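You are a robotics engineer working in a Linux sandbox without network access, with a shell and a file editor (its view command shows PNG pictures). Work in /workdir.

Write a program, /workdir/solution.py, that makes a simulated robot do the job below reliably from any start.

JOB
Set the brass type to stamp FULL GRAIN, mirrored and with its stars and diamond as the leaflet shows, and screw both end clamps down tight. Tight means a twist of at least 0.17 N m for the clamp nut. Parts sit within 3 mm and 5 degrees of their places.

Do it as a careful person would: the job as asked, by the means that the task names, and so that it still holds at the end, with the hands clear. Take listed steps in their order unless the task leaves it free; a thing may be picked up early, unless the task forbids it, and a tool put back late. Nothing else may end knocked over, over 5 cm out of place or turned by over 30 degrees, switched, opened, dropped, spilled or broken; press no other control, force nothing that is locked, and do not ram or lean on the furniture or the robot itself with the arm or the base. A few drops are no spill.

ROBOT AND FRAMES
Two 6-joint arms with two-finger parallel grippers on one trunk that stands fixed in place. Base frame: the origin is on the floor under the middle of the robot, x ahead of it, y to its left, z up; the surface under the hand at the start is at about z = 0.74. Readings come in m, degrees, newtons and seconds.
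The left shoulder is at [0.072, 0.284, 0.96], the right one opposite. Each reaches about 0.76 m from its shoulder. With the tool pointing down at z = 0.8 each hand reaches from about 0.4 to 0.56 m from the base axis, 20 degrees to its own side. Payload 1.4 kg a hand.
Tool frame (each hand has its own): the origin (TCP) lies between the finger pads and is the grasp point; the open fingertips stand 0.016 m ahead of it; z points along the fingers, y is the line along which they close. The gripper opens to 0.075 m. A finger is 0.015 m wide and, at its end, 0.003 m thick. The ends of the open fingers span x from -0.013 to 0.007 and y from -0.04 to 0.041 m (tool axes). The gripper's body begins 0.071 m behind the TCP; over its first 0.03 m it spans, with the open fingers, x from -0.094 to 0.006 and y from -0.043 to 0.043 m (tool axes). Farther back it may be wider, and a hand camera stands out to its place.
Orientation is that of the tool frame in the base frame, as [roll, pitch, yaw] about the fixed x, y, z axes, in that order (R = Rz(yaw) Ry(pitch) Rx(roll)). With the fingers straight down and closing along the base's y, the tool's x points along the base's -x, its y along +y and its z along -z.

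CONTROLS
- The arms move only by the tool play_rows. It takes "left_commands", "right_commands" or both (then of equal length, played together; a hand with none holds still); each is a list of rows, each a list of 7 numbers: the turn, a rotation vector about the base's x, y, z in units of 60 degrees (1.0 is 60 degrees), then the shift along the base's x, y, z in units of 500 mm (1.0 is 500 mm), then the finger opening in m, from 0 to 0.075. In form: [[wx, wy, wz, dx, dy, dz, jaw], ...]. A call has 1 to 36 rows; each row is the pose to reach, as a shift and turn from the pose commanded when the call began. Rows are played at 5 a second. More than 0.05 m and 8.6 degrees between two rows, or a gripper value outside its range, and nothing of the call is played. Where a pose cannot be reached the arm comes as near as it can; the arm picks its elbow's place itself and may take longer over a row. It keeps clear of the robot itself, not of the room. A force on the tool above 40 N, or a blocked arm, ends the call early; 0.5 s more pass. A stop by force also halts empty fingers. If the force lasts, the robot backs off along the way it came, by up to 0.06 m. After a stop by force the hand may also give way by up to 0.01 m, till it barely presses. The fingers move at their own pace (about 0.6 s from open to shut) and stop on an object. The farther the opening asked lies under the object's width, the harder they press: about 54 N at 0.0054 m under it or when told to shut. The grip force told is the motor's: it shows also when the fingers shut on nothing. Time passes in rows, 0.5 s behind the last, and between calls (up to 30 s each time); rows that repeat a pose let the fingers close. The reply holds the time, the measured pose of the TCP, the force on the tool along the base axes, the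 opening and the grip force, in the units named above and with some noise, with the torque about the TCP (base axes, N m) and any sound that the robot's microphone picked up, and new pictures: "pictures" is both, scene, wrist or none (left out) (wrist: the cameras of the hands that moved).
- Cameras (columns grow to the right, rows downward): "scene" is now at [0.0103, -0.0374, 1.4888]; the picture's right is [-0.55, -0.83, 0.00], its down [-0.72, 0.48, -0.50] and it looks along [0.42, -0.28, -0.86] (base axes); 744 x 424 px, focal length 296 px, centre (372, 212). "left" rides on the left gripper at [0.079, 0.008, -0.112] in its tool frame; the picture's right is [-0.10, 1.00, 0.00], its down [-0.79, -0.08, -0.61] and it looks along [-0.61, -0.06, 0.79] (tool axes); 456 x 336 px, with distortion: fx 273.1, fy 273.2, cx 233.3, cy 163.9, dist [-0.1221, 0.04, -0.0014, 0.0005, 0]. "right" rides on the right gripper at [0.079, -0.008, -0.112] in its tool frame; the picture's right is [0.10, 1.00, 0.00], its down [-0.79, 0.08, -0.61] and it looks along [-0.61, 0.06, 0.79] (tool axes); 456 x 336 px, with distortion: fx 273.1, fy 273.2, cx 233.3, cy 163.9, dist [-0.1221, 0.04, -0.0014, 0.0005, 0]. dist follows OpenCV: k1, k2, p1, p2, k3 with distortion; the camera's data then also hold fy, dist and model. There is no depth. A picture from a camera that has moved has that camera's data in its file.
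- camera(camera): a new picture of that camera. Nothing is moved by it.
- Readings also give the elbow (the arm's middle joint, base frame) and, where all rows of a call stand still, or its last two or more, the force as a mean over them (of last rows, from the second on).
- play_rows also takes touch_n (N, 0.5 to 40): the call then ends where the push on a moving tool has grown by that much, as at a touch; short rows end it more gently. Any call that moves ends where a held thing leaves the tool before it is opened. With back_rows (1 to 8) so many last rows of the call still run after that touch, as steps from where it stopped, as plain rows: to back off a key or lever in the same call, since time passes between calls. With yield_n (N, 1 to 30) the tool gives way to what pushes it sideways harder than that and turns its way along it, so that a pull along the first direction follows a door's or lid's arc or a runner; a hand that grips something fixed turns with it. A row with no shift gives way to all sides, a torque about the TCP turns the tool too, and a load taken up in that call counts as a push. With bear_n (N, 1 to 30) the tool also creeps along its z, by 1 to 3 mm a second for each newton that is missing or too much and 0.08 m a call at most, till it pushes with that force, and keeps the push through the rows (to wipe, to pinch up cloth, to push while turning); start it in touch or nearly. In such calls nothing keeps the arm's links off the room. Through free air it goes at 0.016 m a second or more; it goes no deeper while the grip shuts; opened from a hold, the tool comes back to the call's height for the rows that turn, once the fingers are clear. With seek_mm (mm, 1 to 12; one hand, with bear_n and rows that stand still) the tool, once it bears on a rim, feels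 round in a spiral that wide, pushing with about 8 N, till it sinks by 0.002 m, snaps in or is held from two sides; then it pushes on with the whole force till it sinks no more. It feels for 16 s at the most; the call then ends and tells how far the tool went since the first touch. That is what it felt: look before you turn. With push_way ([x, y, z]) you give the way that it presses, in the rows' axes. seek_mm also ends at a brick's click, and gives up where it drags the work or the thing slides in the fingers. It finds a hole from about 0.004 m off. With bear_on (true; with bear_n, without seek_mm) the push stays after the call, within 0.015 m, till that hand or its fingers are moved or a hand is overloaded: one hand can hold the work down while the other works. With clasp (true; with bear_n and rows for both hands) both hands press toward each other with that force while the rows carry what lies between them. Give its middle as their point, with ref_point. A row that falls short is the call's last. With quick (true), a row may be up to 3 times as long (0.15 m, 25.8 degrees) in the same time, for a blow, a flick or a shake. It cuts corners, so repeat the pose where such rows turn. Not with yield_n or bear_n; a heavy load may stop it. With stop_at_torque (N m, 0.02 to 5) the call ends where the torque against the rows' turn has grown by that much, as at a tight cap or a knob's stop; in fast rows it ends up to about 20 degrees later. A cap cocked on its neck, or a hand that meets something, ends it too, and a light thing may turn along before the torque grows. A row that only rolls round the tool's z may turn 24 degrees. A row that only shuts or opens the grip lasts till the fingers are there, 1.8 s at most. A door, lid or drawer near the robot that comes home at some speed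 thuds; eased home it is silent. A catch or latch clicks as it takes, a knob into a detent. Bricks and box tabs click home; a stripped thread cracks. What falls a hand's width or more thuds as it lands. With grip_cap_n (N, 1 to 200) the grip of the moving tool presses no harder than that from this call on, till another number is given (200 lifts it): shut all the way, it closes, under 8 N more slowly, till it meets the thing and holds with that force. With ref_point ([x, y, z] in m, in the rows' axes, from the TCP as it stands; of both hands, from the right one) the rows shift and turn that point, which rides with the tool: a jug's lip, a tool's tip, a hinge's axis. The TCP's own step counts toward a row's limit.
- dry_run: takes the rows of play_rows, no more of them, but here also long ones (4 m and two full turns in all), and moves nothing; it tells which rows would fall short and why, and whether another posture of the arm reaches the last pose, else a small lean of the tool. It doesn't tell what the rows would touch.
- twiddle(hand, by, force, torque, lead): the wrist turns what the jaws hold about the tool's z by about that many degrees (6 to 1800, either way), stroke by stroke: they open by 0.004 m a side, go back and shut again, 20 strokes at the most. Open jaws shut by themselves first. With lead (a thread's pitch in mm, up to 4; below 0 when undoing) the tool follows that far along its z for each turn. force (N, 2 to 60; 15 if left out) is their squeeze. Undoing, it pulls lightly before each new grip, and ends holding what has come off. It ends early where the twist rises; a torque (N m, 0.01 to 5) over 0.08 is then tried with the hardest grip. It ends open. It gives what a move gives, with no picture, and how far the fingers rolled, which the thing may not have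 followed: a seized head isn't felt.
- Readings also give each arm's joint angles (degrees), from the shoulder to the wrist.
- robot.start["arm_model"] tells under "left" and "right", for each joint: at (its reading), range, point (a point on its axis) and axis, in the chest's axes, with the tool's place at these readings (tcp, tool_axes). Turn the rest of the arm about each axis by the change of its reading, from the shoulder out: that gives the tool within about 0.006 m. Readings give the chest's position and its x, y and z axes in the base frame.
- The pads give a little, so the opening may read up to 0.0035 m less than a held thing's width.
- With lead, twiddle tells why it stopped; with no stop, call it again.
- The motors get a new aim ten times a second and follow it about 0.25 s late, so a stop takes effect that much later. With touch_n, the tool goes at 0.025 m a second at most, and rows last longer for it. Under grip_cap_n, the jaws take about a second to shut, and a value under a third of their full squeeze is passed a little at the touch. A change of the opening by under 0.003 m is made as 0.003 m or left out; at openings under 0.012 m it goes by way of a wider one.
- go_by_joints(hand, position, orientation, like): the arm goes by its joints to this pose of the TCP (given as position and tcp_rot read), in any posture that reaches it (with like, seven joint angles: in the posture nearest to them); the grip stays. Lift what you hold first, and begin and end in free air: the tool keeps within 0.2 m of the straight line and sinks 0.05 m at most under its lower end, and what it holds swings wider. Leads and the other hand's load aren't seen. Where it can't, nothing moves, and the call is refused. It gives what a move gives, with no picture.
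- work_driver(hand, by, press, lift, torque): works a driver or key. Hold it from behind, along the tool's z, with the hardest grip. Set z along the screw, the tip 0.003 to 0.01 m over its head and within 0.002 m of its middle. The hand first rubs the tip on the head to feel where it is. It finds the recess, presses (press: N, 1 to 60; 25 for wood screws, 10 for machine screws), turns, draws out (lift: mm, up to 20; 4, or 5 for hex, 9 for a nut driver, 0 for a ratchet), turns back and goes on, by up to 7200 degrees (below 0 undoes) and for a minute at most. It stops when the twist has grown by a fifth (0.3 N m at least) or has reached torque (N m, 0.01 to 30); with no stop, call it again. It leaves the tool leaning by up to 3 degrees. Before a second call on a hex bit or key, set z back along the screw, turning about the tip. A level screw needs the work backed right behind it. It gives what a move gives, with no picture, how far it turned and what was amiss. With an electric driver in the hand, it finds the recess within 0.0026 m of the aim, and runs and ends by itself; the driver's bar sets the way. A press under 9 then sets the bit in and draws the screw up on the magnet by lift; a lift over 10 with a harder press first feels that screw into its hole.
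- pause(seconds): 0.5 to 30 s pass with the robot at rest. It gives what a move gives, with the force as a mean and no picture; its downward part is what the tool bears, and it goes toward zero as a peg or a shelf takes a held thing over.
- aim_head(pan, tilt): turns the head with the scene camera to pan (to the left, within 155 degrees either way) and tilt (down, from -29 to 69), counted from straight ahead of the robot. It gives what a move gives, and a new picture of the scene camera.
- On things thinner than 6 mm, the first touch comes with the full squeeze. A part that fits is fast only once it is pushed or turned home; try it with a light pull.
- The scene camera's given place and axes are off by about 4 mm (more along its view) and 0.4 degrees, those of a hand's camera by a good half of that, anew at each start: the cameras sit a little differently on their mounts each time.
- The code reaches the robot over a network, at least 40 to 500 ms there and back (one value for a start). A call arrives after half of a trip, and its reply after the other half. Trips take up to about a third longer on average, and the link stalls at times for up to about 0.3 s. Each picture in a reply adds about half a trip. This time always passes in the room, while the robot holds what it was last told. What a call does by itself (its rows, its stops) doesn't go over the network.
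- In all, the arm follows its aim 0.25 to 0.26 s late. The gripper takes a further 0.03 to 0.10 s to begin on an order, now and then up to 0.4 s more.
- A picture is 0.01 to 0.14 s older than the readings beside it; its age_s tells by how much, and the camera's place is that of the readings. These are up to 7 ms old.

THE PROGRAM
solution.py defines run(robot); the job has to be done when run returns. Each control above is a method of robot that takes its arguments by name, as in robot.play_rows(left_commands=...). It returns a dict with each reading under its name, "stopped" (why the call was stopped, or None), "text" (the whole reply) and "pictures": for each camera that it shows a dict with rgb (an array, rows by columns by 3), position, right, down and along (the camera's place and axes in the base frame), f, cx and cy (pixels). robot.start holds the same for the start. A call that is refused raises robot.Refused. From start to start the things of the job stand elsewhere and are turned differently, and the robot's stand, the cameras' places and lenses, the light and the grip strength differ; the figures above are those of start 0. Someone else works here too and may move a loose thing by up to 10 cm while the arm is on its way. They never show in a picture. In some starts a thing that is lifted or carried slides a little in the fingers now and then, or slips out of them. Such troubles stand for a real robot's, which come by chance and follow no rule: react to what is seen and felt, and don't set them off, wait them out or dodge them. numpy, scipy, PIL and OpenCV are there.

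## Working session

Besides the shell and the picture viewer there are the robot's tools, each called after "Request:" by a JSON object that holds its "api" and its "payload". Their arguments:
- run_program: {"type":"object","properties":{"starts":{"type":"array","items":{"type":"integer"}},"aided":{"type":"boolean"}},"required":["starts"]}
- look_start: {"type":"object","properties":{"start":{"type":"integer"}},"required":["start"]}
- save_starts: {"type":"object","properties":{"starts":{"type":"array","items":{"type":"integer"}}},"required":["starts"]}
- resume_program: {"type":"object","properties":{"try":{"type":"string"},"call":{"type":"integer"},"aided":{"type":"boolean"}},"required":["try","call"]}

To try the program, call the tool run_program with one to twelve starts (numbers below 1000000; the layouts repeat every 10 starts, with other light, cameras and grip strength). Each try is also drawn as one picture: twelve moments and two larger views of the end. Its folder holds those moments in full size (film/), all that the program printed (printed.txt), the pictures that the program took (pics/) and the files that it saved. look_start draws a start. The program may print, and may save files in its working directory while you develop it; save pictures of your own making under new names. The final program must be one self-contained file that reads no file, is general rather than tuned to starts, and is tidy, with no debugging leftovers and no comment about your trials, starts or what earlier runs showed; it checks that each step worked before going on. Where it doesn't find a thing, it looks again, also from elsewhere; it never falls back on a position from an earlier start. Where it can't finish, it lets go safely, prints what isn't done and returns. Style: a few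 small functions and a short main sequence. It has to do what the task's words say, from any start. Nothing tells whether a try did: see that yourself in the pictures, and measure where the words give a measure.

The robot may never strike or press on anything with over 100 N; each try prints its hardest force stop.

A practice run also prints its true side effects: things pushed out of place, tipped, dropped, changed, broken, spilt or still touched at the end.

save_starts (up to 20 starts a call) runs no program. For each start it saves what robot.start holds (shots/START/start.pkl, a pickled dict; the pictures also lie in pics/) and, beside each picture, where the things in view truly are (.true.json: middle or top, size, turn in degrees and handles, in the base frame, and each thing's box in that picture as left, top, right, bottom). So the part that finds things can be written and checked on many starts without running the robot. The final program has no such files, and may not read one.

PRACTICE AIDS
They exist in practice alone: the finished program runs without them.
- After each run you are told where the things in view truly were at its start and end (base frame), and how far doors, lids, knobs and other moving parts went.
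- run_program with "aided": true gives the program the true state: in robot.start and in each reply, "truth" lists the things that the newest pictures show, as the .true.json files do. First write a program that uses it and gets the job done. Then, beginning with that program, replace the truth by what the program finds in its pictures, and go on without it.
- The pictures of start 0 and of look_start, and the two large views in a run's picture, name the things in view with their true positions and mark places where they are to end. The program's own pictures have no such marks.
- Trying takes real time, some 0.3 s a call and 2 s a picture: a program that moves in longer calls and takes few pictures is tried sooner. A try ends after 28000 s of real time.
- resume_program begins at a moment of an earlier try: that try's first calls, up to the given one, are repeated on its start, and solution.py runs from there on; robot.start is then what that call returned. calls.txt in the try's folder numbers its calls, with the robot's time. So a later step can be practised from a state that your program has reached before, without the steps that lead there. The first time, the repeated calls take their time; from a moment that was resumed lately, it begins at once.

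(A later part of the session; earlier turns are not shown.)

```bash
cd /workdir; cat src/f_fallen.py src/g_move.py; cat t57.py
```

```text
# ---------------------------------------------------------------- fallen parts

Sight = namedtuple('Sight', 'view eye tinted bodies')  # A picture as it was understood when it was taken.


def is_warm(name):
    return name in TYPES


def sight(bench, view, warm):
    tint = unexplained(view, bench.things)[..., 0]
    tinted = np.float32(tint < -.8 if warm else tint > .35)
    return Sight(view, view.eye(bench.belief.x), tinted, view.bodies(bench.things))


def triangulate(sights, spot):
    """The point near a spot that has the tint in the most pictures, and in how many."""
    points = box(spot[0] + np.arange(-45, 46, 3), spot[1] + np.arange(-45, 46, 3), TABLE_Z + np.arange(4, 70, 3))
    votes = sum(sample(cv2.GaussianBlur(tinted, (0, 0), 6), view.pixels(apply(inv(eye), points)))
                for view, eye, tinted, _ in sights)
    return points[votes.argmax()], votes.max()


def silhouette(seen, shape, middle):
    """Rays round a point, with +1 for those that have the part's tint and -1 for those that plainly lack it."""
    view, eye, tinted, bodies = seen
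    centre = apply(inv(eye), middle)
    steps = np.linspace(-1, 1, 30) * (shape.radius + 5)
    rays = (centre + box(steps, steps, [0])) / centre[2]
    depth, stuff = cast(bodies, rays)
    pixels = view.pixels(rays)
    unlike = (LOOKS[stuff, 0] * LOOKS[shape.stuff[0], 0] <= 0) & (stuff != UNKNOWN)
    clear = view.shows(pixels) & (depth > centre[2]) & unlike
    return eye[:3, 3], rays[clear] @ eye[:3, :3].T, 2 * sample(tinted, pixels)[clear] - 1


def fit_silhouettes(sights, shape, middle):
    """The pose in which a shape best covers the tinted pixels of all pictures, and how well, from 0 to 1."""
    outlines, chance = [silhouette(seen, shape, middle) for seen in sights], np.random.default_rng(0)

    def cover(place):
        place = place @ shift(*-shape.middle)
        return sum(marks @ np.isfinite(shape.hits(apply(inv(place), eye), rays @ place[:3, :3]).min(1))
                   for eye, rays, marks in outlines)

    places = [pose(middle, turn) for turn in Rotation.random(600, chance).as_rotvec(degrees=True)]
    for step in np.geomspace(3, .25, 10):
        best = sorted(places, key=cover)[-int(4 + 8 * step):]
        changes = chance.normal(size=(200, 6)) * step * (1, 1, 1, 4, 4, 4)
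        places = best + list(map(nudged, itertools.cycle(best), changes))
    place = max(places, key=cover)
    return place @ shift(*-shape.middle), cover(place) / (1 + sum(marks[marks > 0].sum() for *_, marks in outlines))


def agreement(sights, shape, place):
    """How well the edges of a type at this pose, and its sign where that faces a camera, agree with the pictures."""
    total = 4 * (tilt(place) < 150)  # A type seldom comes to rest on its sign.
    for view, eye, _, bodies in sights:
        found = fine_fit(view, shape, inv(eye) @ place, np.diag(np.square([.7, .7, .7, 2, 2, 2])), bodies, np.zeros(6))
        facing = unit(eye[:3, 3] - place[:3, 3]) @ place[:3, 2]
        total += found.sign * np.clip(4 * facing - 1.4, 0, 1) + 20 * found.share
    return total


def fallen_pose(sights, name, middle):
    """How well a part that lies anyhow round a point fits the pictures, and its pose."""
    shape = SHAPES[name]
    place, cover = fit_silhouettes(sights, shape, middle)
    if is_warm(name):
        turns = Rotation.create_group('O').as_rotvec(degrees=True)
        place = max((place @ pose(shape.middle, turn) @ shift(*-shape.middle) for turn in turns),
                    key=lambda one: agreement(sights, shape, one))
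    if name == 'nut':
        place = place @ spin(2, heading(inv(place) @ spin(1, -90)))
    flat = shape.resting(place)
    flat = shift(*apply(place, shape.middle)[:2]) @ spin(2, heading(place @ inv(flat))) @ flat
    lean = between(place @ shift(*shape.middle), flat @ shift(*shape.middle))
    return cover, flat if norm(lean[:3]) < 3 and norm(lean[3:]) < 13 else place
# ---------------------------------------------------------------- moving

class Arm(ArmModel):
    """Moves one arm; all poses are true poses of its tool."""

    def __init__(self, robot, bench, side):
        super().__init__(bench.belief, side)
        self.robot, self.bench, self.reply, self.jaw, self.held = robot, bench, robot.start, 75, None
        self.home = shift(230, 400 * np.sign(self.root[1, 3]), 990) @ spin(2, 30 * np.sign(self.root[1, 3])) @ DOWN
        self.parked = self.calibrated = False

    @property
    def reading(self):
        return read_pose(self.reply, self.side)

    @property
    def tool(self):
        return self.truth(self.reading)(self.belief.x)

    @property
    def opening(self):
        return self.reply[self.side + '_opening'] * 1000

    @property
    def twist(self):
        return self.reply[self.side + '_ft_torque'][2]

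    def note(self, reply):
        """Takes in the reply to a move, and makes sure that all went well."""
        before, self.reply, self.parked = self.reading, reply, False
        moved = between(before, self.reading)
        self.belief.forget(self.slack_slots, np.exp(-(norm(moved[:3]) + 3 * norm(moved[3:])) / 30), SLACK)
        if self.held and self.opening < 1.5:
            self.bench.lose(self.held)
            self.held = None
            raise Trouble('the part slipped out of the fingers')
        if reply['stopped']:
            raise Trouble(reply['stopped'])

    def play(self, readings, **options):
        """Goes through these readings, with more of them where they lie too far apart for a row."""
        way = []
        for last, this in zip([self.reading, *readings], readings):
            change = between(last, this)
            rows = int(max(norm(change[:3]) / 48, norm(change[3:]) / 8.4)) + 1
            way += [nudged(last, change * (k + 1) / rows) for k in range(rows)]
        changes = [between(self.reading, reading) for reading in way[:36]]
        rows = [np.r_[change[3:] / 60, change[:3] / 500, self.jaw / 1000].tolist() for change in changes]
        self.note(self.robot.play_rows(**{self.side + '_commands': rows}, **options))
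        if way[36:]:
            self.play(way[36:], **options)

    def line(self, tool, step=30.0):
        change = between(self.reading, self.reading_for(tool))
        rows = int(max(norm(change[:3]) / step, norm(change[3:]) / 6)) + 1
        self.play([nudged(self.reading, change * (k + 1) / rows) for k in range(rows)])

    def settle(self, tool, within=1.2, tries=5):
        """Goes straight to a pose, and ends with a fading shiver that frees the joints from their friction."""
        for _ in range(tries):
            change = between(self.reading, self.reading_for(tool))
            if norm(change[:3]) < within and norm(change[3:]) < within:
                break
            change *= max(.65, 1 - 1.3 / (norm(change) + .1))  # The joints tend to overshoot.
            rows = int(max(norm(change[:3]) / 8, norm(change[3:]) / 4)) + 3
            way = [nudged(self.reading, change * (1 - np.cos(np.pi * (k + 1) / rows)) / 2) for k in range(rows)]
            shiver = np.outer(np.linspace(1, 0, 11) * (-1) ** np.arange(11), (.12, .6, -.6, .75, .75, .75))
            self.play([*way, *chain(self.root, joints(self.root, way[-1]) + shiver)[-1]])

    def bear(self, depth, way=(0, 0, 0)):
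        """Sinks by up to this depth, till the hand bears down lightly, while it goes a way to the side."""
        down = unit(between(self.reading, self.reading_for(shift(z=-10) @ self.tool))[:3])
        rows = [shift(*step) @ self.reading for step in np.linspace((0, 0, 0), way, int(min(depth + 8, 36)))]
        self.play(rows, bear_n=3, push_way=down.tolist())

    def follow(self, tools):
        self.play([self.reading_for(tool) for tool in tools])

    def grip(self, jaw):
        self.jaw = min(jaw, 75)
        self.play([self.reading] * 2)

    def outline(self):
        """Points all over the hand and what it holds."""
        points = hand_points(self.opening, max(self.opening, self.jaw))
        return np.vstack([points, apply(self.held.at(), self.held.shape.corners)]) if self.held else points

    def route(self, tool):
        """The readings along the lowest clear way, by the joints, from over the hand to over a pose, if any."""
        reliefs, points = [Relief(self.bench.things, margin, 34) for margin in (2, 9, 20)], self.outline()
        for widest, via, height in itertools.product((2, 1, 0), ([], [self.home]), range(0, 250, 10)):
            ends = np.array([self.over(end, max(0, TABLE_Z + height - end[2, 3])) for end in (self.tool, tool)])
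            corners = self.angles(np.array([ends[0], *via, ends[1]]))
            way = np.vstack([np.linspace(a, b, int(abs(b - a).max() / 2) + 2) for a, b in zip(corners, corners[1:])])
            readings = chain(self.root, way)[-1]
            # The berth that things are given widens on the way out, and narrows on the way in.
            berths = np.minimum(abs(way[:, None] - way[[0, -1]]).max(2).min(1) // 6, widest).astype(int)
            if all(reliefs[k].room(self.truth(one)(self.belief.x), points) > 12 for k, one in zip(berths, readings)):
                return readings

    def travel(self, tool):
        """Goes up, over and down."""
        readings = self.route(tool)
        if readings is None:
            raise Trouble('there is no clear way')
        rise = between(self.reading, readings[0])
        lift = [nudged(self.reading, rise * k / 6) for k in range(7)]
        if norm(rise[:3]) > 5:
            self.play(spaced(lift))
        self.play(spaced([self.reading, *readings]))
        if norm(between(self.tool, tool)[:3]) > 5:
            self.line(tool)

    def park(self):
        if not self.parked:
            self.travel(self.home)
            self.parked = True

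    def look(self):
        view = self.view(self.robot.camera(camera=self.side)['pictures'][self.side], self.reading, self.opening)
        before = self.held and self.held.at()
        self.bench.observe(view)
        if self.held and norm((self.held.at() - before)[:3, 3]) > 5:
            raise Trouble(f'the {self.held.name} has slid in the fingers')
        return view

    def measure_mount(self, picture):
        """Learns where the camera sits from the outline of the fingers."""
        view = self.view(picture, self.reading, self.opening)
        tips = Thing(self.belief, 'fingers', np.eye(4), [0] * 6, fingers(self.opening))
        view.balance(np.mgrid[10:440:10, 10:230:10].T.reshape(-1, 2) * 1.0)
        view.free[60:200, 4:-4], view.free[200:], tips.arm = 1, 0, self
        return locate(view, tips, [], .4)

    def vantages(self, point, distances, sides, rows, face=(0, 0, 1)):
        """Merits and poses, best first, from which the camera has a clear view of a face at a point."""
        tilts, yaws, distance, side, row = np.array(list(itertools.product(
            range(-24, 37, 12), range(0, 360, 15), distances, sides, rows))).T
        aims = apply(self.nominal_mount, unit(np.c_[side, row, np.ones(len(row))]) * distance[:, None])
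        tools = spin(2, yaws) @ spin(1, -tilts) @ DOWN
        tools[:, :3, 3] = point - np.einsum('nij,nj->ni', tools[:, :3, :3], aims)
        q, sights = self.angles(tools), (tools @ self.nominal_mount)[:, :3, 3] - point
        clarity = np.minimum(273 * (sights @ face) / distance ** 2, 1.25)
        effort = abs(q - joints(self.root, self.reading)).max(1)
        merit = np.minimum(leeway(q), 15) / 2 + 20 * clarity - 6 * abs(side) + 10 * row - effort / 25
        order = np.argsort(-merit)
        order = order[leeway(q[order]) > 3]
        bodies = [(thing.shape, shift(*-point) @ thing.at()) for thing in self.bench.things if thing.shape.radius > 50]
        order = order[cast(bodies, sights[order])[0] > 1][:600]
        order = order[Relief(self.bench.things, 25, 34).room(tools[order], hand_points(75, 75)) > 16]
        return [(merit[k], tools[k]) for k in order]

    def fresh_vantage(self, holder, distance, postures):
        """The pose that frames the holder from a distance in a posture most unlike these, if there is any."""
        middle = (holder.at() @ shift(z=WALL_TOP))[:3, 3]
        tools = np.array([tool for _, tool in self.vantages(middle, [distance], [0], (-.2, -.3))])
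        if not len(tools):
            return None
        corners = apply(inv(tools @ self.nominal_mount) @ holder.at(), holder.shape.at[::10])
        side, row = abs(corners[..., 0]) / corners[..., 2], corners[..., 1] / corners[..., 2]
        framed = ((side < .75) & (row > -.52) & (row < np.where(side < .2, .2, -.05))).mean(1)
        novelty = [norm(self.angles(tools) - old, axis=1) for old in postures] + [100 - np.arange(len(tools))]
        return tools[np.argmax(300 * framed + np.min(novelty, 0))]


def spaced(readings):
    """Leaves out the readings that aren't needed to keep the rows short enough."""
    kept = readings[:1]
    for this, following in zip(readings[1:], readings[2:]):
        change = between(kept[-1], following)
        if norm(change[:3]) > 42 or norm(change[3:]) > 7.5:
            kept.append(this)
    return kept[1:] + readings[-1:]

# t57.py run upto [gain] [solution]: on recorded looks, how often parts at their true places are located, and identified from scratch
import sys,pickle,types,re,collections,numpy as np,cv2,copy,os
run,upto=sys.argv[1],int(sys.argv[2]); gain=float(sys.argv[3]) if len(sys.argv)>3 else 1; sol=sys.argv[4] if len(sys.argv)>4 else '/workdir/solution.py'
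m=types.ModuleType('S'); sys.modules['S']=m; exec(compile(open(sol).read(),sol,'exec'),m.__dict__); cv2.setNumThreads(1)
globals().update({k:v for k,v in vars(m).items() if k[0]!='_' and k!='run'})
calls=pickle.load(open(f'/workdir/runs/{run}/calls.pkl','rb')); n=pickle.load(open(f'/workdir/runs/{run}/ck0.pkl','rb'))[-1]; k=n
while 'left_position' not in calls[k][2]: k-=1
class R: start=calls[k][2]; Refused=RuntimeError
m.DEV['log']=open(os.devnull,'w'); m.RESUME=(run,'0'); m.DEV['pics']=False; job=Job(R); restore(job); B=job.bench
truth=pickle.load(open('/workdir/truths.pkl','rb'))[int(run[-1])]
for name,x,y,yaw in truth: B.things.append(Thing(B.belief,name,shift(x,y,TABLE_Z)@spin(2,yaw),[1,1,.1,.05,.05,1*(name!='nut')]))
seen=collections.defaultdict(list); found=collections.defaultdict(list); tiles=[]
B.discover=lambda *a:None
if not upto: upto=pickle.load(open(f'/workdir/runs/{run}/ck12.pkl','rb'))[-1]
blue={s:np.median([np.percentile(r['pictures'][s]['rgb'][:170,:,2],75) for nm,k,r in calls if nm=='camera' and k['camera']==s]) for s in ('left','right')}
for i in range(n+1,upto):
    name,k,r=calls[i]; m.DEV['calls']=i
    if name=='play_rows':
        job.arms['left_commands' in k].note(dict(r,stopped=None))
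        if list(k.values())[0][0][6]==0: B.things=[t for t in B.things if t.name not in TYPES]
    elif name=='camera' and k['camera']!='scene':
        a=job.arms[k['camera']=='left']; p=dict(r['pictures'][a.side]); p['rgb']=np.uint8(np.clip(p['rgb']*(1 if gain==1 else gain**(1/2.2)*255/blue[a.side]),0,255))
        v=a.view(p,a.reading,a.opening); B.observe(v)
        for t in list(B.things):
            if t.name in PARTS and B.in_view(v,t)>.95 and v.clarity(t.at()[:3,3])>.9:
                kind='type' if t.name in TYPES else t.name; seen[kind].append(t.seen or 0)
                if len(found[kind])<40:
                    others=[o for o in B.things if o is not t]; f=unexplained(v,others); x,c=B.belief.x.copy(),B.belief.cov.copy(); res='none'
                    for point,warm,size in blobs(v,f):
                        if norm((point-t.at()[:3,3])[:2])<30 and (q:=B.identify(v,f,point,warm,size,others)):
                            d=(heading(q.at())-heading(t.at())+8)%PERIOD[t.name]
                            res='ok' if q.name==t.name and norm((q.at()-t.at())[:2,3])<4 and (d<16 or kind=='nut') else 'WRONG '+t.name+'>'+q.name; break
                    B.belief.x,B.belief.cov=x,c; found[kind].append(res)
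                    if res!='ok' or not t.seen:
                        u=np.int32(v.pixels(apply(v.relative(t,x),t.shape.middle[None]))[0]); pad=lambda im:cv2.copyMakeBorder(im,40,40,40,40,0)[u[1]:u[1]+80,u[0]:u[0]+80]
                        fe=np.uint8(np.clip(np.dstack([v.features[...,0],v.features[...,1]/1.5,-v.features[...,0]]),0,1)*255)
                        tile=cv2.resize(np.hstack([pad(p['rgb'][...,::-1].copy()),pad(fe)]),None,fx=1.5,fy=1.5); cv2.putText(tile,f'{i} {res} {float(t.seen or 0):.2f}',(2,12),0,.45,(0,160,0),1); tiles.append(tile)
for k in seen: print(k,'located',np.mean(np.array(seen[k])>0).round(2),len(seen[k]),'median share',np.median(seen[k]).round(2),dict(collections.Counter(found[k])))
if tiles: tiles=(tiles+[tiles[0]*0]*6)[:min(36,(len(tiles)+5)//6*6)]; cv2.imwrite(f'v/t{run[-4:]}.png',np.vstack([np.hstack(tiles[i:i+6]) for i in range(0,len(tiles),6)]))
```

```bash
cd /workdir; cat src/h_plan.py
```

```text
# ---------------------------------------------------------------- planning grasps

Grasp = namedtuple('Grasp', 'merit arm hold width')  # The hold is the pose of the tool in the frame of the part.
JAW_ROOM = 11  # How much wider than a part the fingers open round it.
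NUT_JAW, SWEEP_STEP = 33, 8  # The opening round a nut on its stud, and the steps in which it is turned.
UPRIGHT = 8  # A part that leans by more has to be stood up first.
YAWS, PITCHES = box(range(0, 360, 15), range(0, 360, 4), [0]).T[:2]  # All the ways to turn the hand to a part.
TURNS = spin(2, YAWS) @ spin(1, PITCHES) @ DOWN


@functools.cache
def holds(shape, way):
    """The holds with the hand turned one way, how well the pads cover the part in each, and its width between them."""
    frame = shift(*shape.solids[0].mean(0)) @ spin(2, YAWS[way])
    width = round(np.ptp(apply(inv(frame), shape.solids[0])[:, 1]))
    turn, face = spin(1, PITCHES[way]) @ DOWN, box(np.arange(-12.5, 13), [0], np.arange(-14.5, 15))
    offsets, cover = box(np.arange(-14, 22.), [0], np.arange(-22, 6, 1.5)), []
    for side in 1, -1:
        touched = face[shape.distance(apply(frame, face + (0, side * (width / 2 - 1.2), 0))) < 0]
        x, _, z = np.moveaxis(apply(inv(turn), touched) - offsets[:, None], -1, 0)
        area = ((x < PAD_FRONT - .5) & (z < TIP - .5) & (z > -11) & (x > PAD_BACK + .5 + .92 * (z - TIP))).sum(1)
        cover.append(area / np.clip(.45 * len(touched), 1, 80))
    if shape is SHAPES['nut'] and PITCHES[way] == 0:
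        cover.append(2 * (offsets[:, 0] == 0))
    tools = np.tile(frame @ turn, (len(offsets), 1, 1))
    tools[:, :3, 3] = apply(frame @ turn, offsets)
    tips = apply(tools, box((PAD_BACK, PAD_FRONT), (-width / 2 - 4, width / 2 + 4), [TIP]))
    cover = np.min(cover, 0) * (shape.distance(tips.reshape(-1, 3)).reshape(-1, 4).min(1) > 2.5)
    return tools[cover > .4], cover[cover > .4], width


def fallen(place):
    """Whether a part at this pose does not stand upright on the table."""
    return tilt(place) > UPRIGHT or place[2, 3] > TABLE_Z + 4


def turn_in_jaws(shape, grasp, opening):
    """The least turn about its middle that makes a part as narrow as the jaws are now; None if none does."""
    if shape is SHAPES['lump']:
        return np.eye(4)
    middle = shift(*shape.solids[0].mean(0))
    for angle in sorted(range(-75, 76, 3), key=abs):
        turn = middle @ spin(2, angle) @ inv(middle)
        if -1 < np.ptp(apply(inv(grasp.hold) @ turn, shape.solids[0])[:, 1]) - opening < (3 if angle == 0 else 1.6):
            return turn


class Station:
    """A pose at which a part is taken or put, and how well each way to hold it works there."""

    def __init__(self, arms, part, place, reliefs, rise, allowed=True):
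        self.part, self.place, self.reliefs, self.known = part, place, reliefs, {}
        tools = place @ shift(*part.shape.solids[0].mean(0)) @ TURNS @ shift(z=-11)
        usable = (tools[:, 2, 2] < -.47) & (abs(tools[:, 2, 1]) < .6) & allowed
        if tilt(place) > UPRIGHT and part.name != 'nut':
            usable &= YAWS % 90 == 0
        self.ease = np.full((len(arms), len(TURNS)), -99.0)
        for ease, arm in zip(self.ease, arms):
            least = np.minimum(*(leeway(arm.angles(shift(z=up) @ tools[usable])) for up in (0, rise)))
            merit = np.minimum(least / 20, np.minimum(least / 4, .6)) - tools[usable, 2, 2] - 1.6 - .1 * arm.parked
            ease[usable] = np.where(least > -6, merit, -99)

    def room(self, way):
        """What it costs each hold of this way that the hand comes close to things."""
        if way not in self.known:
            tools, _, width = holds(self.part.shape, way)
            tools, points = self.place @ tools, hand_points(width - 1, width + JAW_ROOM)
            cost = np.full(len(tools), -99.0)
            free = np.flatnonzero(self.reliefs[0].room(tools, points[::7]) > 2.5)
            for relief, room, toll in zip(self.reliefs[::-1], (3.5, 2.5, 2.5), (0, -.3, -1.2)):
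                clear = relief.room(tools[free], points) > room
                cost[free[clear]], free = toll, free[~clear]
            self.known[way] = cost
        return self.known[way]


def best_grasp(arms, one, other, least):
    """The best grasp that works at two stations, if it has more than the least merit."""
    bounds = np.minimum(one.ease, other.ease) + 1.1 - .5 * (YAWS % 90 > 0) * (one.part.name != 'nut')
    found = None
    for k, way in zip(*np.unravel_index(np.argsort(-bounds, None), bounds.shape)):
        if bounds[k, way] < least + .02:
            break
        tools, cover, width = holds(one.part.shape, way)
        merit = bounds[k, way] - 1.1 + np.minimum(cover, .9 + np.minimum(cover, 2) / 10)
        for station in one, other:
            if merit.max(initial=-99) > least:
                merit = merit + station.room(way)
        if merit.max(initial=-99) > least:
            least = merit.max()
            found = Grasp(least, arms[k], tools[merit.argmax()], width)
    return found


def free_spots(bench, others):
    """Spots of the table with room round them, those in front of the holder first."""
    spots = box(range(-200, 301, 25), range(-200, 126, 25), [0])
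    spots = apply(bench.holder.at(), spots[np.argsort(norm(spots - (30, -110, 0), axis=1))])
    relief, chosen = Relief(others, 40), []
    for x, y, _ in spots:
        bare = relief.room(shift(x, y, TABLE_Z), np.zeros((1, 3))) == 0
        if bare and all(norm(spot - (x, y)) > 60 for spot in chosen):
            chosen.append(np.array([x, y]))
    return chosen[:8]


def turned_round(spots):
    return [shift(*spot) @ spin(2, yaw) for spot in spots for yaw in range(0, 360, 30)]


def longest_sweep(bench, arms, nut):
    """The arm that can turn a nut the farthest in one stroke, and the holds along that stroke."""
    relief, runs = Relief([thing for thing in bench.things if thing is not nut], 1), []
    for lean, arm in itertools.product((0, 14, -14), arms):
        sweep = shift(z=17) @ spin(2, -SWEEP_STEP * np.arange(720 // SWEEP_STEP)) @ spin(1, lean) @ DOWN @ shift(z=-11)
        tools = shift(z=TABLE_Z + BASE_TOP + FOOT - nut.at()[2, 3]) @ nut.at() @ sweep
        usable = (relief.room(tools, hand_points(24, NUT_JAW)) > 0) & (leeway(arm.angles(tools)) > 2)
        for run, in find_objects(label(usable)[0]):
            runs.append((len(sweep[run]) - 3 * arm.parked - abs(lean) / 2, arm, sweep[run]))
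    if not runs:
        raise Trouble('no hand can turn the nut')
    return max(runs, key=lambda run: run[0])[1:]


def spare_place(bench, arm):
    """A free place on the table where this arm can put what it holds."""
    lying = arm.held.shape.resting(arm.tool @ arm.held.at())
    places = [place @ lying for place in turned_round(free_spots(bench, bench.things))]
    tools = np.array(places) @ inv(arm.held.at())
    room = Relief(bench.things, 6).room(tools, hand_points(arm.opening, arm.opening + JAW_ROOM))
    return places[np.argmax(np.minimum(leeway(arm.angles(tools)), 15) + 5 * np.minimum(room, 0))]


def plan(bench, arms, part, goals, allowed=True, floor=0):
    """The next move of a part, if any: the grasp, where to, and whether that is a goal or a spot for a new grasp."""
    others = [thing for thing in bench.things if thing is not part]
    ideal = bench.belief.x.copy()  # At a goal, the row gives way to the new part till each type is in its place.
    ideal[[slot for thing in others if thing.base for slot in thing.own]] = 0
    loose = [Relief(others, margin) for margin in (2.5, 6)]
    close = [Relief(others, margin, floor, ideal) for margin in (.6, 2)]
    here, lying = Station(arms, part, part.at(), [Relief(others, .6), *loose], 20), part.shape.resting(part.at())
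    ends = [Station(arms, part, goal, close, 45, allowed) for goal in goals]
    least, choice = -2.5, None
    for end in ends:
        if grasp := best_grasp(arms, here, end, least):
            least, choice = grasp.merit, (grasp, end.place, True)
    least += .35
    for spot in free_spots(bench, others):
        if least > .7 - .5 * (tilt(lying) > UPRIGHT):
            break
        for yaw in range(0, 360 if tilt(lying) > UPRIGHT else PERIOD[part.name], 15):
            stage = Station(arms, part, shift(*spot) @ spin(2, yaw) @ lying, loose, 35)
            first = best_grasp(arms, here, stage, least)
            for second in filter(None, (first and best_grasp(arms, end, stage, least) for end in ends)):
                if min(first.merit, second.merit) > least:
                    least, choice = min(first.merit, second.merit) + .05, (first, stage.place, False)
    return choice


def plan_righting(bench, arms, part):
    """The next move of a fallen part: it is put down so near to upright, or else to its side, that it tips there."""
    spots = free_spots(bench, [thing for thing in bench.things if thing is not part])[:2]
    for lean, least, most in (12, 0, 103), (70, 66, 161), (102, 98, 180):
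        if least <= tilt(part.at()) <= most:
            leaning = [part.shape.laid((spin(2, side) @ spin(1, lean))[:3, 2]) for side in range(0, 360, 90)]
            goals = [place @ one for place in turned_round(spots) for one in leaning]
            if choice := plan(bench, arms, part, goals):
                return *choice[:2], False


def way_out(bench, middle):
    """The direction with the most room in which to draw a part from a point toward the front of the holder."""
    holder = bench.holder.at()
    paths = middle + apply(spin(2, heading(holder) + np.arange(0, 360, 15)), box(range(5, 61, 5), [0], [0]))
    blocked = np.maximum(9 - Relief(bench.things, 6).room(np.eye(4), paths[:, :, None]), 0).sum(1)
    left = norm(paths[:, -1] - apply(holder, np.array([30, -110, 0])), axis=1)
    return unit(paths[np.argmin(blocked + left / 8), 0] - middle)


def plan_drag(bench, arms, middle):
    """The arm and the pose with which to press on or behind a part round a point, and the way to draw it."""
    way, relief, options = way_out(bench, middle), Relief(bench.things, 1.5), []
    turns = TURNS[TURNS[:, 2, 2] < -.6] @ shift(-1.75, 0, -TIP)
    for behind, arm in itertools.product(range(0, 16, 3), arms):
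        ends = [shift(*middle + way * step + (0, 0, 5 - behind / 3)) @ turns for step in (-behind, 30)]
        merit = behind / 15 - turns[:, 2, 2] + sum(
            np.minimum(relief.room(end, hand_points(0, 0)), 0) + np.minimum(leeway(arm.angles(end)), 10) / 20
            for end in ends)
        options.append((merit.max(), arm, ends[0][merit.argmax()], way * (30 + behind)))
    merit, *drag = max(options, key=lambda option: option[0])
    if merit < 0:
        raise Trouble('a part lies where no hand gets at it')
    return drag
```

```bash
cd /workdir; cat src/i_job.py
```

```text
# ---------------------------------------------------------------- the job

LOOSE, SNUG = (1.8, 1.3, 3.5, 1.2, 1.2, 1.2), (1, 1, 2.5, 1, 1, 1)  # How well to aim before lowering a part.
TIGHT = .25  # In N m: the twist asked for, the wrist's own friction and a margin.


class Job:
    def __init__(self, robot):
        self.robot, self.bench, self.able, self.tried = robot, Bench(), [], []
        self.arms = [Arm(robot, self.bench, side) for side in ('right', 'left')]

    def use(self, arm):
        for other in self.arms:
            if other is not arm:
                other.park()
        return arm

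    def prepare(self):
        for arm in self.arms:
            arm.measure_mount(self.robot.start['pictures'][arm.side])
        self.survey()
        self.calibrate_arms()

    def calibrate_arms(self):
        self.able = [arm for arm in self.arms[::-1] if self.calibrate(arm)][::-1]
        if not self.able:
            raise Trouble('no hand camera makes out the holder')

    def calibrate(self, arm):
        """Looks at the whole holder from postures that differ as much as they can, till three looks agree."""
        holder, postures, agreed, arm.calibrated = self.bench.holder, [], 0, False
        for distance in 310, 270, 240, 330, 290, 250, 310, 270, 240:
            tool = arm.fresh_vantage(holder, distance, postures)
            if tool is None:
                continue
            postures.append(arm.angles(tool))
            self.use(arm).travel(tool)
            if not agreed:
                arm.forget()
            arm.look()
            agreed = agreed + 1 if holder.seen else 0
            if agreed == 3:
                arm.calibrated = True
                return True

    def inspect(self, spot, face=(0, 0, 1)):
        """Looks at a spot with the camera that gets the best view of it, if one can."""
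        room = Relief([self.bench.holder, *self.bench.named('board')], 12).room(np.eye(4), spot[None])
        spot = spot + (0, 0, max(0, 3 - room))
        options = [(merit - 3 * arm.parked, arm, tool) for arm in self.able
                   for merit, tool in arm.vantages(spot, (170, 210, 260), (-.35, 0, .35), (-.25, -.4), face)[:3]]
        for _, arm, tool in sorted(options, key=lambda option: -option[0]):
            if arm.route(tool) is not None:
                self.use(arm).travel(tool)
                return arm.look()

    def examine(self, view, spot, warm):
        """Looks at a patch from all round, to find out whether a missing part has fallen there, and how."""
        bench, sights = self.bench, [sight(self.bench, view, warm)]
        if bench.on_board(spot, 10):
            self.find_spares()
        for side in range(0, 360, 90):
            if bench.missing() and (view := self.inspect(spot, .75 * (spin(2, side) @ spin(1, 60))[:3, 2])):
                sights.append(sight(bench, view, warm))
        names = [name for name in sorted(bench.missing()) if is_warm(name) == warm]
        middle, votes = triangulate(sights, spot)
        log('VOTES', middle, votes, len(sights))
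        if len(sights) < 3 or votes < 1.5 or not 0 < len(names) < 3:
            return
        fitted = [(*fallen_pose(sights, name, middle), name) for name in names]
        cover, place, name = max(fitted, key=lambda one: one[0])
        log('FALLEN', name, cover, place[:3, 3], place[2, :3], heading(place))
        if cover > .65 and far(place[:3, 3], [thing.at()[:3, 3] for thing in bench.named(name)]):
            bench.things.append(Thing(bench.belief, name, place, [2, 2, .7, 2, 2, 3]))
        else:
            self.dislodge(middle)

    def dislodge(self, middle):
        """Takes whatever lies round a point to a free spot; where the fingers don't fit round it, draws it out."""
        bench, middle = self.bench, np.r_[middle[:2], max(middle[2], TABLE_Z + 7)]
        lump = Thing(bench.belief, 'lump', shift(*middle) @ spin(2, heading(bench.holder.at())), [0] * 6)
        goals = [shift(z=TABLE_Z + 25) @ place for place in turned_round(free_spots(bench, bench.things)[:3])]
        if move := plan(bench, self.able, lump, goals):
            grasp, place, _ = move
            log('DISLODGE', grasp.arm.side, grasp.merit, grasp.hold[:3, 3], tilt(grasp.hold @ DOWN), heading(grasp.hold))
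            bench.things.append(lump)
            self.pick(lump, grasp)
            self.set_down(grasp.arm, place)
        else:
            self.drag(*plan_drag(bench, self.able, middle))

    def drag(self, arm, tool, way):
        """Sets the shut fingers on or behind a part, and draws it along."""
        log('DRAG', arm.side, tool[:3, 3], tilt(tool @ DOWN), way)
        self.bench.hints.insert(0, apply(tool, np.array([0, 0, TIP])) + way)
        arm.jaw = 0
        self.use(arm).travel(arm.over(tool, 45))
        arm.look()
        arm.settle(shift(z=20) @ tool, 1.5)
        arm.bear(16)
        log('pressing', between(tool, arm.tool))
        arm.bear(2, way)
        log('dragged', between(tool, arm.tool))
        self.retreat(arm)

    def park(self):
        for arm in self.arms:
            arm.park()

    def survey(self):
        """Takes in the table with the scene camera, and turns the head if it doesn't find what it needs."""
        self.park()
        for pan in None, -20, 10, -45, 35:
            reply = self.robot.camera(camera='scene') if pan is None else self.robot.aim_head(pan=pan, tilt=55)
            if self.bench.overview(reply['pictures']['scene']):
                return
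        raise Trouble('the holder, the board or the leaflet is not to be seen')

    def find_spares(self):
        """Looks over the board till its spare types are known, so that what else lies on it stands out."""
        board = self.bench.named('board')[0]
        board.shape = SHAPES['bare board']
        for spot in apply(board.at(), box((-45, 45, 0), (-55, 55, 0), [15])):
            if not all(map(self.bench.named, set(TYPES) - set(TEXT))):
                self.inspect(spot)

    def search(self):
        """Looks at patches that nothing explains, and then all over the table, till all parts are known."""
        bench = self.bench
        for widen in None, self.survey, bench.doubt_everything:
            aimed, examined = [], []
            if widen and bench.missing():
                widen()
            while bench.missing() and (fresh := [spot for spot in bench.hints if far(spot, aimed)]):
                aimed.append(fresh[0])
                self.search_round(fresh[0], examined)
        if bench.missing():
            raise Hopeless(f'{", ".join(sorted(bench.missing()))} not found')

    def search_round(self, spot, examined):
        """Looks at a spot, and more closely at the patches there that might be a missing part."""
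        bench = self.bench
        if bench.on_board(spot, 10):
            self.find_spares()
        if not (view := self.inspect(spot)):
            return
        patches = list(bench.patches)
        if bench.holder.shape.distance(apply(inv(bench.holder.at()), spot[None]))[0] < 12:
            patches.append((spot, False))  # Steel doesn't stand out from the holder.
        for point, warm in patches:
            if norm(point - spot) < 45 and warm in map(is_warm, bench.missing()) and far(point, examined):
                examined.append(point)
                self.examine(view, point, warm)

    def pick(self, part, grasp):
        """Takes a part, and tells by how much the jaws have turned it."""
        arm, name, expected = self.use(grasp.arm), part.name, part.at()
        arm.jaw = grasp.width + JAW_ROOM
        arm.travel(arm.over(expected @ grasp.hold, 50))
        for height, within in (26, 2.5), (0, 1.5), (0, 1.5):
            part.loosen(np.diag([.5, .5, 0, 0, 0, .5]))
            arm.look()
            if not part.seen and height > 0 and not fallen(expected):
                self.bench.lose(part)
            if part not in self.bench.named(name) or norm(between(expected, part.at())) > 10:
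                raise Trouble(f'the {name} is not where it was')
            arm.settle(shift(z=height) @ part.at() @ grasp.hold, within)
        miss = between(inv(grasp.hold), inv(arm.tool) @ part.at())
        if norm(miss[:3]) > 6:
            raise Trouble(f'the hand does not get to the {name}')
        arm.grip(0)
        turn = turn_in_jaws(part.shape, grasp, arm.opening)
        log('grip error', miss, 'opening', arm.opening, grasp.width, turn is not None and round(heading(turn)))
        if turn is None:
            self.bench.lose(part)
            raise Trouble(f'the fingers missed the {name}')
        part.put(nudged(inv(grasp.hold), miss * (1, 0, 1, 0, 1, 0)) @ turn, [.6, .4, .6, .5, .5, .5], arm)
        if name != 'nut' and 5 < heading(grasp.hold @ spin(2, 90)) % 90 < 85:
            part.loosen([[0, 0, 0, *10 * grasp.hold[2, :3]]])
        arm.held, self.tried = part, []
        log('holding', six(part.at()))
        arm.line(shift(z=25) @ arm.tool, 10)
        arm.look()
        log('in hand', bool(part.seen), six(part.at()))
        return turn

    def release(self, arm, place, sigma, base=None):
        part, arm.held = arm.held, None
        if fallen(place):
            self.bench.lose(part)
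        part.put(place, sigma, base=base)
        self.retreat(arm)

    def retreat(self, arm):
        """Lifts the hand clear, open unless it carries a part."""
        arm.grip(0 if arm.held else arm.opening + JAW_ROOM)
        arm.line(arm.over(arm.tool, 30), 8)
        arm.look()

    def set_down(self, arm, place):
        part = arm.held
        arm.travel(shift(z=30) @ place @ inv(part.at()))
        arm.look()
        arm.line(shift(z=8) @ place @ inv(part.at()), 8)
        arm.bear(6)
        log('set down', between(place, arm.tool @ part.at()))
        if between(place, arm.tool @ part.at())[2] > 8:
            place = arm.tool @ part.at()
        self.release(arm, place, [3, 3, .1, .05, .05, 2 * (part.name != 'nut')])

    def offset(self, arm, goal):
        return between(goal, inv(self.bench.holder.at()) @ arm.tool @ arm.held.at())

    def tool_for(self, arm, goal):
        return self.bench.holder.at() @ goal @ inv(arm.held.at())

    def align(self, arm, goal, within=LOOSE):
        """Brings the held part to a pose in the holder's frame, by sight."""
        for leniency in np.maximum(1, np.linspace(-.2, 1.8, 11)):
            arm.look()
            error = self.offset(arm, goal)
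            log('align', error)
            if self.bench.holder.seen and (abs(error) / leniency < within).all():
                return
            arm.settle(self.tool_for(arm, goal), .3, 1)
        raise Trouble(f'the {arm.held.name} cannot be brought over its place')

    def lower(self, arm, goal, height, entry, within=LOOSE):
        """Lowers the held part from a height over its goal till it bears; again if it stays on the entry."""
        aim = shift(z=height) @ goal
        for _ in range(4):
            self.align(arm, aim, within)
            arm.bear(height)
            log('down', self.offset(arm, goal), arm.reply[arm.side + '_contact_force'])
            if self.offset(arm, goal)[2] < entry:
                return
            arm.look()
            error = self.offset(arm, goal)
            aim = shift(*-.7 * error[:2]) @ aim
            arm.line(shift(z=max(height - error[2], 6)) @ arm.tool, 5)
        raise Trouble(f'the {arm.held.name} does not go down into its place')

    def hover(self, arm, goal):
        arm.travel(self.tool_for(arm, shift(z=12) @ goal))
        arm.held.loosen(np.diag([.3, .1, .3, .1, .3, .1]))
        arm.look()
        arm.settle(self.tool_for(arm, shift(z=2) @ goal), tries=1)

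    def sees(self, part):
        """Whether a part is to be seen where it was put; a clamp is looked at from its outer end."""
        for lean in 0, 30, -30:
            if not part.seen:
                side = part.at() @ spin(0, lean) @ spin(1, 55 * (part.name == 'clamp'))
                self.inspect(apply(part.at(), part.shape.solids[0].mean(0)), .9 * side[:3, 2])
        return part.seen

    def confirm(self, part):
        if not self.sees(part):
            self.bench.lose(part)
            raise Trouble(f'the {part.name} is not in its place')

    def seat_type(self, arm, goal):
        part, holder, beside = arm.held, self.bench.holder, shift(-5.5) @ goal
        self.hover(arm, shift(z=29) @ beside)
        self.lower(arm, beside, 29, 4)
        floor = arm.tool[2, 3]
        for _ in range(8):
            error, lift = self.offset(arm, goal), np.clip(floor + 1 - arm.tool[2, 3], -1, 2)
            log('slide', error, arm.reply[arm.side + '_contact_force'])
            if error[0] > -.3:
                break
            arm.line(shift(*holder.at()[:3, 0] * (.4 - .7 * error[0]) + (0, 0, lift)) @ arm.tool, .8)
        self.bench.loosen_row()
        self.release(arm, goal, [1.5, .3, .2, .5, .5, 1], holder)
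        log('placed', bool(part.seen), between(goal, inv(holder.at()) @ part.at()))

    def seat_clamp(self, arm, goal):
        """Pushes the row together with the clamp, lowers that over its stud and lets it slide home."""
        part, holder, height = arm.held, self.bench.holder, STUD_TOP - BASE_TOP - SLIDE + 6
        self.hover(arm, shift(z=height) @ goal @ shift(7))
        self.align(arm, shift(z=height) @ goal @ shift(7))
        self.lower(arm, goal, height, 1, SNUG)
        self.bench.loosen_row()
        self.release(arm, shift(z=-SLIDE) @ goal, [.3, .3, 1, 3, 1, 1], holder)
        log('placed', bool(part.seen), between(shift(z=-SLIDE) @ goal, inv(holder.at()) @ part.at()))

    def seat_nut(self, arm, goal):
        start = shift(z=THREAD_TOP - BASE_TOP - FOOT) @ goal
        self.hover(arm, shift(z=17) @ start)
        self.lower(arm, start, 17, 6, SNUG)
        self.release(arm, start, [.2, .2, .5, .1, .1, 0], self.bench.holder)

    def tighten(self, nut):
        """Turns a nut stroke by stroke, till two strokes in a row end with the full twist."""
        arm, sweep = longest_sweep(self.bench, self.able, nut)
        log('sweep', arm.side, len(sweep), nut.seen)
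        arm.jaw, tight = NUT_JAW, 0
        self.use(arm).travel(arm.over(nut.at() @ sweep[0], 30))
        arm.look()
        arm.settle(shift(z=16) @ nut.at() @ sweep[0], 1.5)
        for _ in range(9 * 360 // SWEEP_STEP // len(sweep) + 3):
            end, twist = self.stroke(arm, nut, sweep)
            tight = tight + 1 if twist > TIGHT else 0
            if tight == 2:
                log('TIGHT', twist, nut.guess[2, 3])
                return self.retreat(arm)
            arm.follow(nut.at() @ sweep[end::-2])
        raise Hopeless('the nut does not get tight')

    def stroke(self, arm, nut, sweep):
        """Takes the nut, turns it bit by bit and lets it go. Tells where in the sweep that was, and with what twist."""
        arm.look()
        arm.settle(nut.at() @ sweep[0], 1.5, 3)
        log('stroke from', between(nut.at() @ sweep[0], arm.tool)[:3])
        arm.grip(0)
        if abs(arm.opening - 24) > 2:
            self.retreat(arm)
            self.confirm(nut)
            raise Trouble('the fingers missed the nut')
        for bit in np.array_split(range(len(sweep)), max(1, len(sweep) // 7)):
            arm.follow(nut.at() @ sweep[[*bit, bit[-1]]])
            if (twist := arm.twist) > TIGHT:
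                break
        log('stroke', between(nut.at() @ sweep[bit[-1]], arm.tool), 'z', round(nut.guess[2, 3], 1), twist, bool(nut.seen), arm.reply[arm.side + '_grasp_force'])
        nut.guess[2, 3] = max(nut.guess[2, 3] - bit[-1] * SWEEP_STEP / 360, BASE_TOP + FOOT)
        arm.grip(NUT_JAW)
        return bit[-1], twist

    def recover(self):
        """Gets both hands empty and clear of the table."""
        for arm in self.arms:
            if not arm.parked:
                self.retreat(arm)
            if arm.held:
                self.set_down(arm, spare_place(self.bench, arm))
        for lump in self.bench.named('lump'):
            self.bench.lose(lump)

    def attempt(self, action, *arguments):
        """Does a step, and begins it anew after a mishap; after several, the arms are measured anew."""
        for again in range(9):
            try:
                if again:
                    self.recover()
                if again in (4, 7) and self.bench.holder:
                    self.calibrate_arms()
                return action(*arguments)
            except (Trouble, self.robot.Refused, ValueError, cv2.error) as trouble:
                log('TROUBLE', repr(trouble) if isinstance(trouble, Trouble) else 'Error ' + traceback.format_exc()[-600:])
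                reason = trouble
        raise Hopeless(reason)

    def fetch(self, name, goal):
        """Gets a part into a hand, held so that it can go to its goal."""
        bench, square = self.bench, PITCHES == 0 if name == 'nut' else YAWS % 180 == 0
        for _ in range(6):
            self.search()
            part = max((part for part in bench.named(name) if not part.base), key=lambda part: fallen(part.at()))
            holder = bench.holder.at()
            goals = [holder @ goal @ spin(2, turn) for turn in range(0, 360, PERIOD[name])]
            if fallen(part.at()):
                move = plan_righting(bench, self.able, part)
            else:
                move = plan(bench, self.able, part, goals, square, floor=41 if name == 'clamp' else 0)
            middle = apply(part.at(), part.shape.solids[0].mean(0))
            self.tried.append(middle)
            if not move or sum(norm(middle - old) < 25 for old in self.tried) > 3:
                bench.lose(part)
                self.dislodge(middle)
                continue
            grasp, place, final = move
            log('PLAN', name, grasp.arm.side, f'merit {grasp.merit:.2f} width {grasp.width}', 'tilt', round(tilt(part.at() @ grasp.hold @ DOWN)), round(tilt(place @ grasp.hold @ DOWN)), grasp.hold[:3, 3], 'final' if final else six(inv(holder) @ place))
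            turn = self.pick(part, grasp)
            if final:
                return grasp.arm, inv(holder) @ place
            self.set_down(grasp.arm, place @ turn if tilt(place) < UPRIGHT else place)
        raise Trouble(f'the {name} cannot be held the right way')

    def seated(self, name, goal, within=6.5):
        place = self.bench.holder.at() @ goal
        return [part for part in self.bench.named(name) if part.base and norm((part.at() - place)[:2, 3]) < within]

    def fit_part(self, name, goal):
        if not self.seated(name, goal):
            {'clamp': self.seat_clamp, 'nut': self.seat_nut}.get(name, self.seat_type)(*self.fetch(name, goal))
        for part in self.seated(name, goal):
            if name == 'nut':
                self.tighten(part)
            else:
                self.confirm(part)

    def proofread(self):
        """Makes sure that every part is still in its place."""
        amiss = [name for name, goal in steps()
                 if not (any(map(self.sees, self.seated(name, goal))) and self.seated(name, goal, 3))]
        log('PROOF', amiss, [round(float((inv(self.bench.holder.at()) @ p.at() - g)[0, 3]), 1) for n, g in steps() for p in self.seated(n, g)])
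        if amiss:
            raise Hopeless(f'{", ".join(amiss)} not seen in place at the last look')


def steps():
    """The parts in their order, with their places in the holder's frame."""
    edge = sum(TYPES[name][0] for name in TEXT) / 2
    for name in TEXT:
        yield name, shift(edge - TYPES[name][0] / 2, 0, FLOOR)
        edge -= TYPES[name][0]
    for end in 0, 180:
        yield 'clamp', spin(2, end) @ shift(STUD - HOLE, 0, BASE_TOP + SLIDE)
    for end in 0, 180:
        yield 'nut', spin(2, end) @ shift(STUD, 0, BASE_TOP + FOOT)


def run(robot):
    job, todo = Job(robot), list(steps())
    try:
        job.attempt(job.prepare)
        while todo:
            job.attempt(job.fit_part, *todo[0])
            del todo[0]
        job.attempt(job.proofread)
        log('FINISHED')
    except Hopeless as reason:
        log('HOPELESS', reason)
        print(f'Not finished: {reason}. Still to be fitted: {[name for name, _ in todo]}.')
    try:
        job.attempt(job.recover)
        job.attempt(job.park)
    except Hopeless as reason:
        print(f'The hands are not parked: {reason}.')
```

```bash
cd /workdir; cat src/z_dev.py | head -112; cat ov.sh; cat mo.sh; diff old/src_064/c_see.py src/c_see.py; for f in src/[a-i]_*.py; do diff -q old/src_064/$(basename $f) $f; done; nproc
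```

```text
# ================================================================ development harness
import pickle, time, traceback, os, sys
np.set_printoptions(precision=2, suppress=True, linewidth=200)
DEV = dict(truth={}, n=0, calls=0, log=None, last=None, out='.', pics=True)
def log(*a):
    DEV['log'].write(f"[{DEV['calls']}] " + ' '.join(map(str, a)) + '\n'); DEV['log'].flush()
def tname(n):
    return {'end clamp': 'clamp', 'clamp nut': 'nut', 'star type': 'star', 'diamond type': 'diamond'}.get(n, n[7].upper() if n.startswith('letter') else n)
def truth_pose(t):
    return shift(t['centre'][0] * 1000, t['centre'][1] * 1000, t['foot_top_z'][0] * 1000) @ spin(2, t['yaw'])
class Recorder:
    def __init__(s, robot, old=()):
        s.robot, s.calls, s.old, s.Refused = robot, [], list(old), getattr(robot, 'Refused', RuntimeError)
        s.start = s.old.pop(0)[2] if s.old else robot.start
        s.calls.append(('start', {}, dict(s.start)))
    def __getattr__(s, name):
        def f(**k):
            DEV['calls'] += 1
            if s.old:
                n, k0, r = s.old.pop(0)
                if n != name: raise SystemExit(f'replay mismatch {n} {name} at {DEV["calls"]}')
            elif s.robot is None: raise SystemExit('end of replay')
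            else: r = dict(getattr(s.robot, name)(**k))
            s.calls.append((name, k, r))
            if r.get('truth'): DEV['last'] = r['truth']
            if r.get('stopped'): log('  STOPPED', name, r['stopped'])
            return r
        return f
def overlay(view, things, s=2):
    im = np.clip(view.colour * .6, 0, 1)[:250, :, ::-1] ** (1 / 2.2)
    im = cv2.resize((im * 255).astype(np.uint8), None, fx=s, fy=s, interpolation=cv2.INTER_CUBIC)
    for t in things:
        if t.arm not in (None, view.arm) or t.name in ('chest', 'surroundings'): continue
        P = view.relative(t, t.belief.x)
        for u in edges(view, t.shape, P, view.bodies(things, t))[0]:
            cv2.circle(im, tuple(((u + .5) * s - .5).round().astype(int)), 0, (0, 255, 0) if t.seen else (0, 0, 255), -1)
        m = apply(P, t.shape.middle)
        if m[2] > 30 and t.shape.radius < 40: cv2.putText(im, t.name, tuple(np.int32(view.pixels(m[None])[0] * s + (14, -14))), 0, .5, (255, 0, 0) if t.seen else (0, 0, 255), 1)
    cv2.putText(im, str(DEV['calls']), (4, 16), 0, .6, (0, 0, 255), 2)
    return im
def versus(thing, truths):
    if thing.name not in PARTS: return ''
    P = thing.arm.tool @ thing.at() if thing.arm else thing.at()
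    mid = apply(P, np.array([0, 0, {'nut': 11, 'clamp': 17}.get(thing.name, 11.5)]))
    c = [(norm(d), d, t) for t in truths or () if tname(t['name']) == thing.name for d in [mid - np.multiply(t['centre'], 1000)]]
    if not c: return ''
    _, d, t = min(c, key=lambda c: c[0]); p = PERIOD[thing.name]
    return f"({d[0]:.1f},{d[1]:.1f},{d[2]:.1f},y{(heading(P) - t['yaw'] + p / 2) % p - p / 2:.0f},t{np.degrees(np.arccos(min(1, P[2, 2]))):.0f}/{t['tilt']})"
_observe = Bench.observe
def observe(self, view):
    t0, old = time.process_time(), list(self.things)
    _observe(self, view)
    log('look', view.arm.side, f'{time.process_time() - t0:.1f}s', ' '.join(('+' if t not in old else '') + t.name + ('*' if t.arm else '') + ('' if t.seen else '?') + versus(t, DEV['last']) for t in self.things if t.seen is not None and (t.seen is False or t not in old or t.arm or t.name == 'holder' or DEV.get('all'))),
        *['-' + t.name for t in old if t not in self.things])
    if DEV['pics']: cv2.imwrite(f"{DEV['out']}/o{DEV['calls']:04d}.jpg", overlay(view, self.things))
Bench.observe = observe
def report(job):
    H = job.bench.holder.at()
    for t in job.bench.things: log(t.name, six(inv(H) @ t.at()))
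    for a in job.arms: log(a.side, a.belief.x[a.slots])
RESUME = STOP = None
def checkpoint(job, tag=None):
    B, tag = job.bench, tag or len(job.placed)
    things = [dict(vars(t), belief=None, shape=[k for k, v in SHAPES.items() if v is t.shape][0], arm=t.arm and t.arm.side, base=bool(t.base)) for t in B.things]
    arms = [{k: v for k, v in vars(a).items() if k not in ('belief', 'robot', 'bench', 'reply', 'held')} for a in job.arms]
    pickle.dump((B.belief.x, B.belief.cov, B.hints, things, arms, job.placed, DEV['calls']), open(f"{DEV['out']}/ck{tag}.pkl", 'wb'))
    log('CHECKPOINT', tag)
    if tag == STOP: raise KeyError('stop')
_recover = Job.recover
def recover(job):
    checkpoint(job, f"t{DEV['calls']}")
    _recover(job)
Job.recover = recover
def restore(job):
    if not RESUME: return False
    B = job.bench
    B.belief.x, B.belief.cov, B.hints, things, arms, job.placed, DEV['calls'] = pickle.load(open(f'/workdir/runs/{RESUME[0]}/ck{RESUME[1]}.pkl', 'rb'))
    B.things = []
    for a, d in zip(job.arms, arms): vars(a).update(d)
    for d in things:
        t = Thing.__new__(Thing); vars(t).update(d); t.belief, t.shape = B.belief, SHAPES[t.shape or t.name]; B.things.append(t)
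        if t.arm:
            t.arm = job.arms[t.arm == 'left']; t.arm.held = t
            if t.arm.opening < 2 or 'left the tool' in (job.robot.start.get('stopped') or ''): B.lose(t); t.arm.held = None
    B.holder = B.named('holder')[0]; job.able = [a for a in job.arms if a.calibrated]
    for t in B.things: t.base = B.holder if t.base else None
    if 'experiment' in globals() and not experiment(job): raise KeyError('experiment over')
    if str(RESUME[1]).startswith('t'): _attempt(job, _recover, job)
    return True
_attempt = Job.attempt
def attempt(job, action, *arguments):
    if action == job.prepare:
        job.placed, job.index = [], 0
        if restore(job): return
    if action != job.fit_part: return _attempt(job, action, *arguments)
    job.index += 1
    if job.index > len(job.placed):
        checkpoint(job)
        _attempt(job, action, *arguments)
        job.placed.append(arguments[0])
Job.attempt = attempt
_run = run
def run(robot, old=()):
    DEV['log'] = open(DEV['out'] + '/out.txt', 'w')
    rec = Recorder(robot, old)
    try: _run(rec)
    except Hopeless as e: log('HOPELESS', e); print('HOPELESS', e)
    except Exception: log(traceback.format_exc()[-700:]); print(traceback.format_exc()[-100:])
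    finally:
        if robot is not None: pickle.dump(rec.calls, open('calls.pkl', 'wb'))
#!/bin/bash
# ov.sh run : short overview
for d in /workdir/runs/$1*; do echo "== $d"; grep -h 'TROUBLE\|FALLEN\|slid \|HOPELESS\|FINISHED\|TIGHT\|PROOF\|Error' $d/out.txt | grep -v 'torque\|twist' | cut -c1-${2:-130} | head -${3:-25}; done
#!/bin/bash
# mo.sh run from to [cols] [scale] : montage of the overlays between two calls
cd /workdir; python3 mont.py v/a.png ${4:-3} ${5:-0.6} $(for k in $(seq $2 $3); do f=runs/$1/o$(printf %04d $k).jpg; [ -f $f ] && echo $f; done | head -12)
57a58
> BURNT = .94  # A colour above this may be any brighter.
70a72,76
> def closed(mask, size):
>     """The mask without the gaps that are thinner than this size."""
>     return cv2.morphologyEx(mask, cv2.MORPH_CLOSE, np.ones((size, size)))
> 
> 
89,90c95,96
<     def balance(self, pixels):
<         """Scales the colours by those of the table, which most of these pixels show."""
---
>     def white(self, pixels):
>         """The colour of the table, which most of these pixels show; where it is burnt out, shadows tell its hue."""
93c99,112
<         self.colour /= np.median(colours[light >= np.percentile(light, 50)], 0)
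---
>         white = np.median(colours[light >= np.percentile(light, 50)], 0)
>         red, _, blue = np.moveaxis(self.colour, -1, 0)
>         shadows = self.colour[(red > .5) & (red < .9) & (blue > .4 * red) & (blue < .9 * red)]
>         if white[0] > BURNT and len(shadows) > 50:
>             hue = np.median(shadows / shadows[:, :1], 0)
>             white = hue * max(white / hue)
>         return white
> 
>     def balance(self, pixels):
>         """Scales the colours by those of the table, and works out the features. What is burnt out amid brass is a sign."""
>         burnt, white = self.colour > BURNT, self.white(pixels)
>         self.colour /= white
>         self.colour = np.maximum(self.colour, burnt * np.minimum(self.colour.max(2, keepdims=True), 1))
>         self.dazzled = white[2] > .8
95a115
>         tint[burnt[..., 0] & (closed(np.uint8(tint < -.9), 15) > 0)] = -1
107c127
<         brass = opened(cv2.morphologyEx(brass, cv2.MORPH_CLOSE, np.ones((3, 3))), 7)
---
>         brass = opened(closed(brass, 3), 7)
Files old/src_064/c_see.py and src/c_see.py differ
2
```

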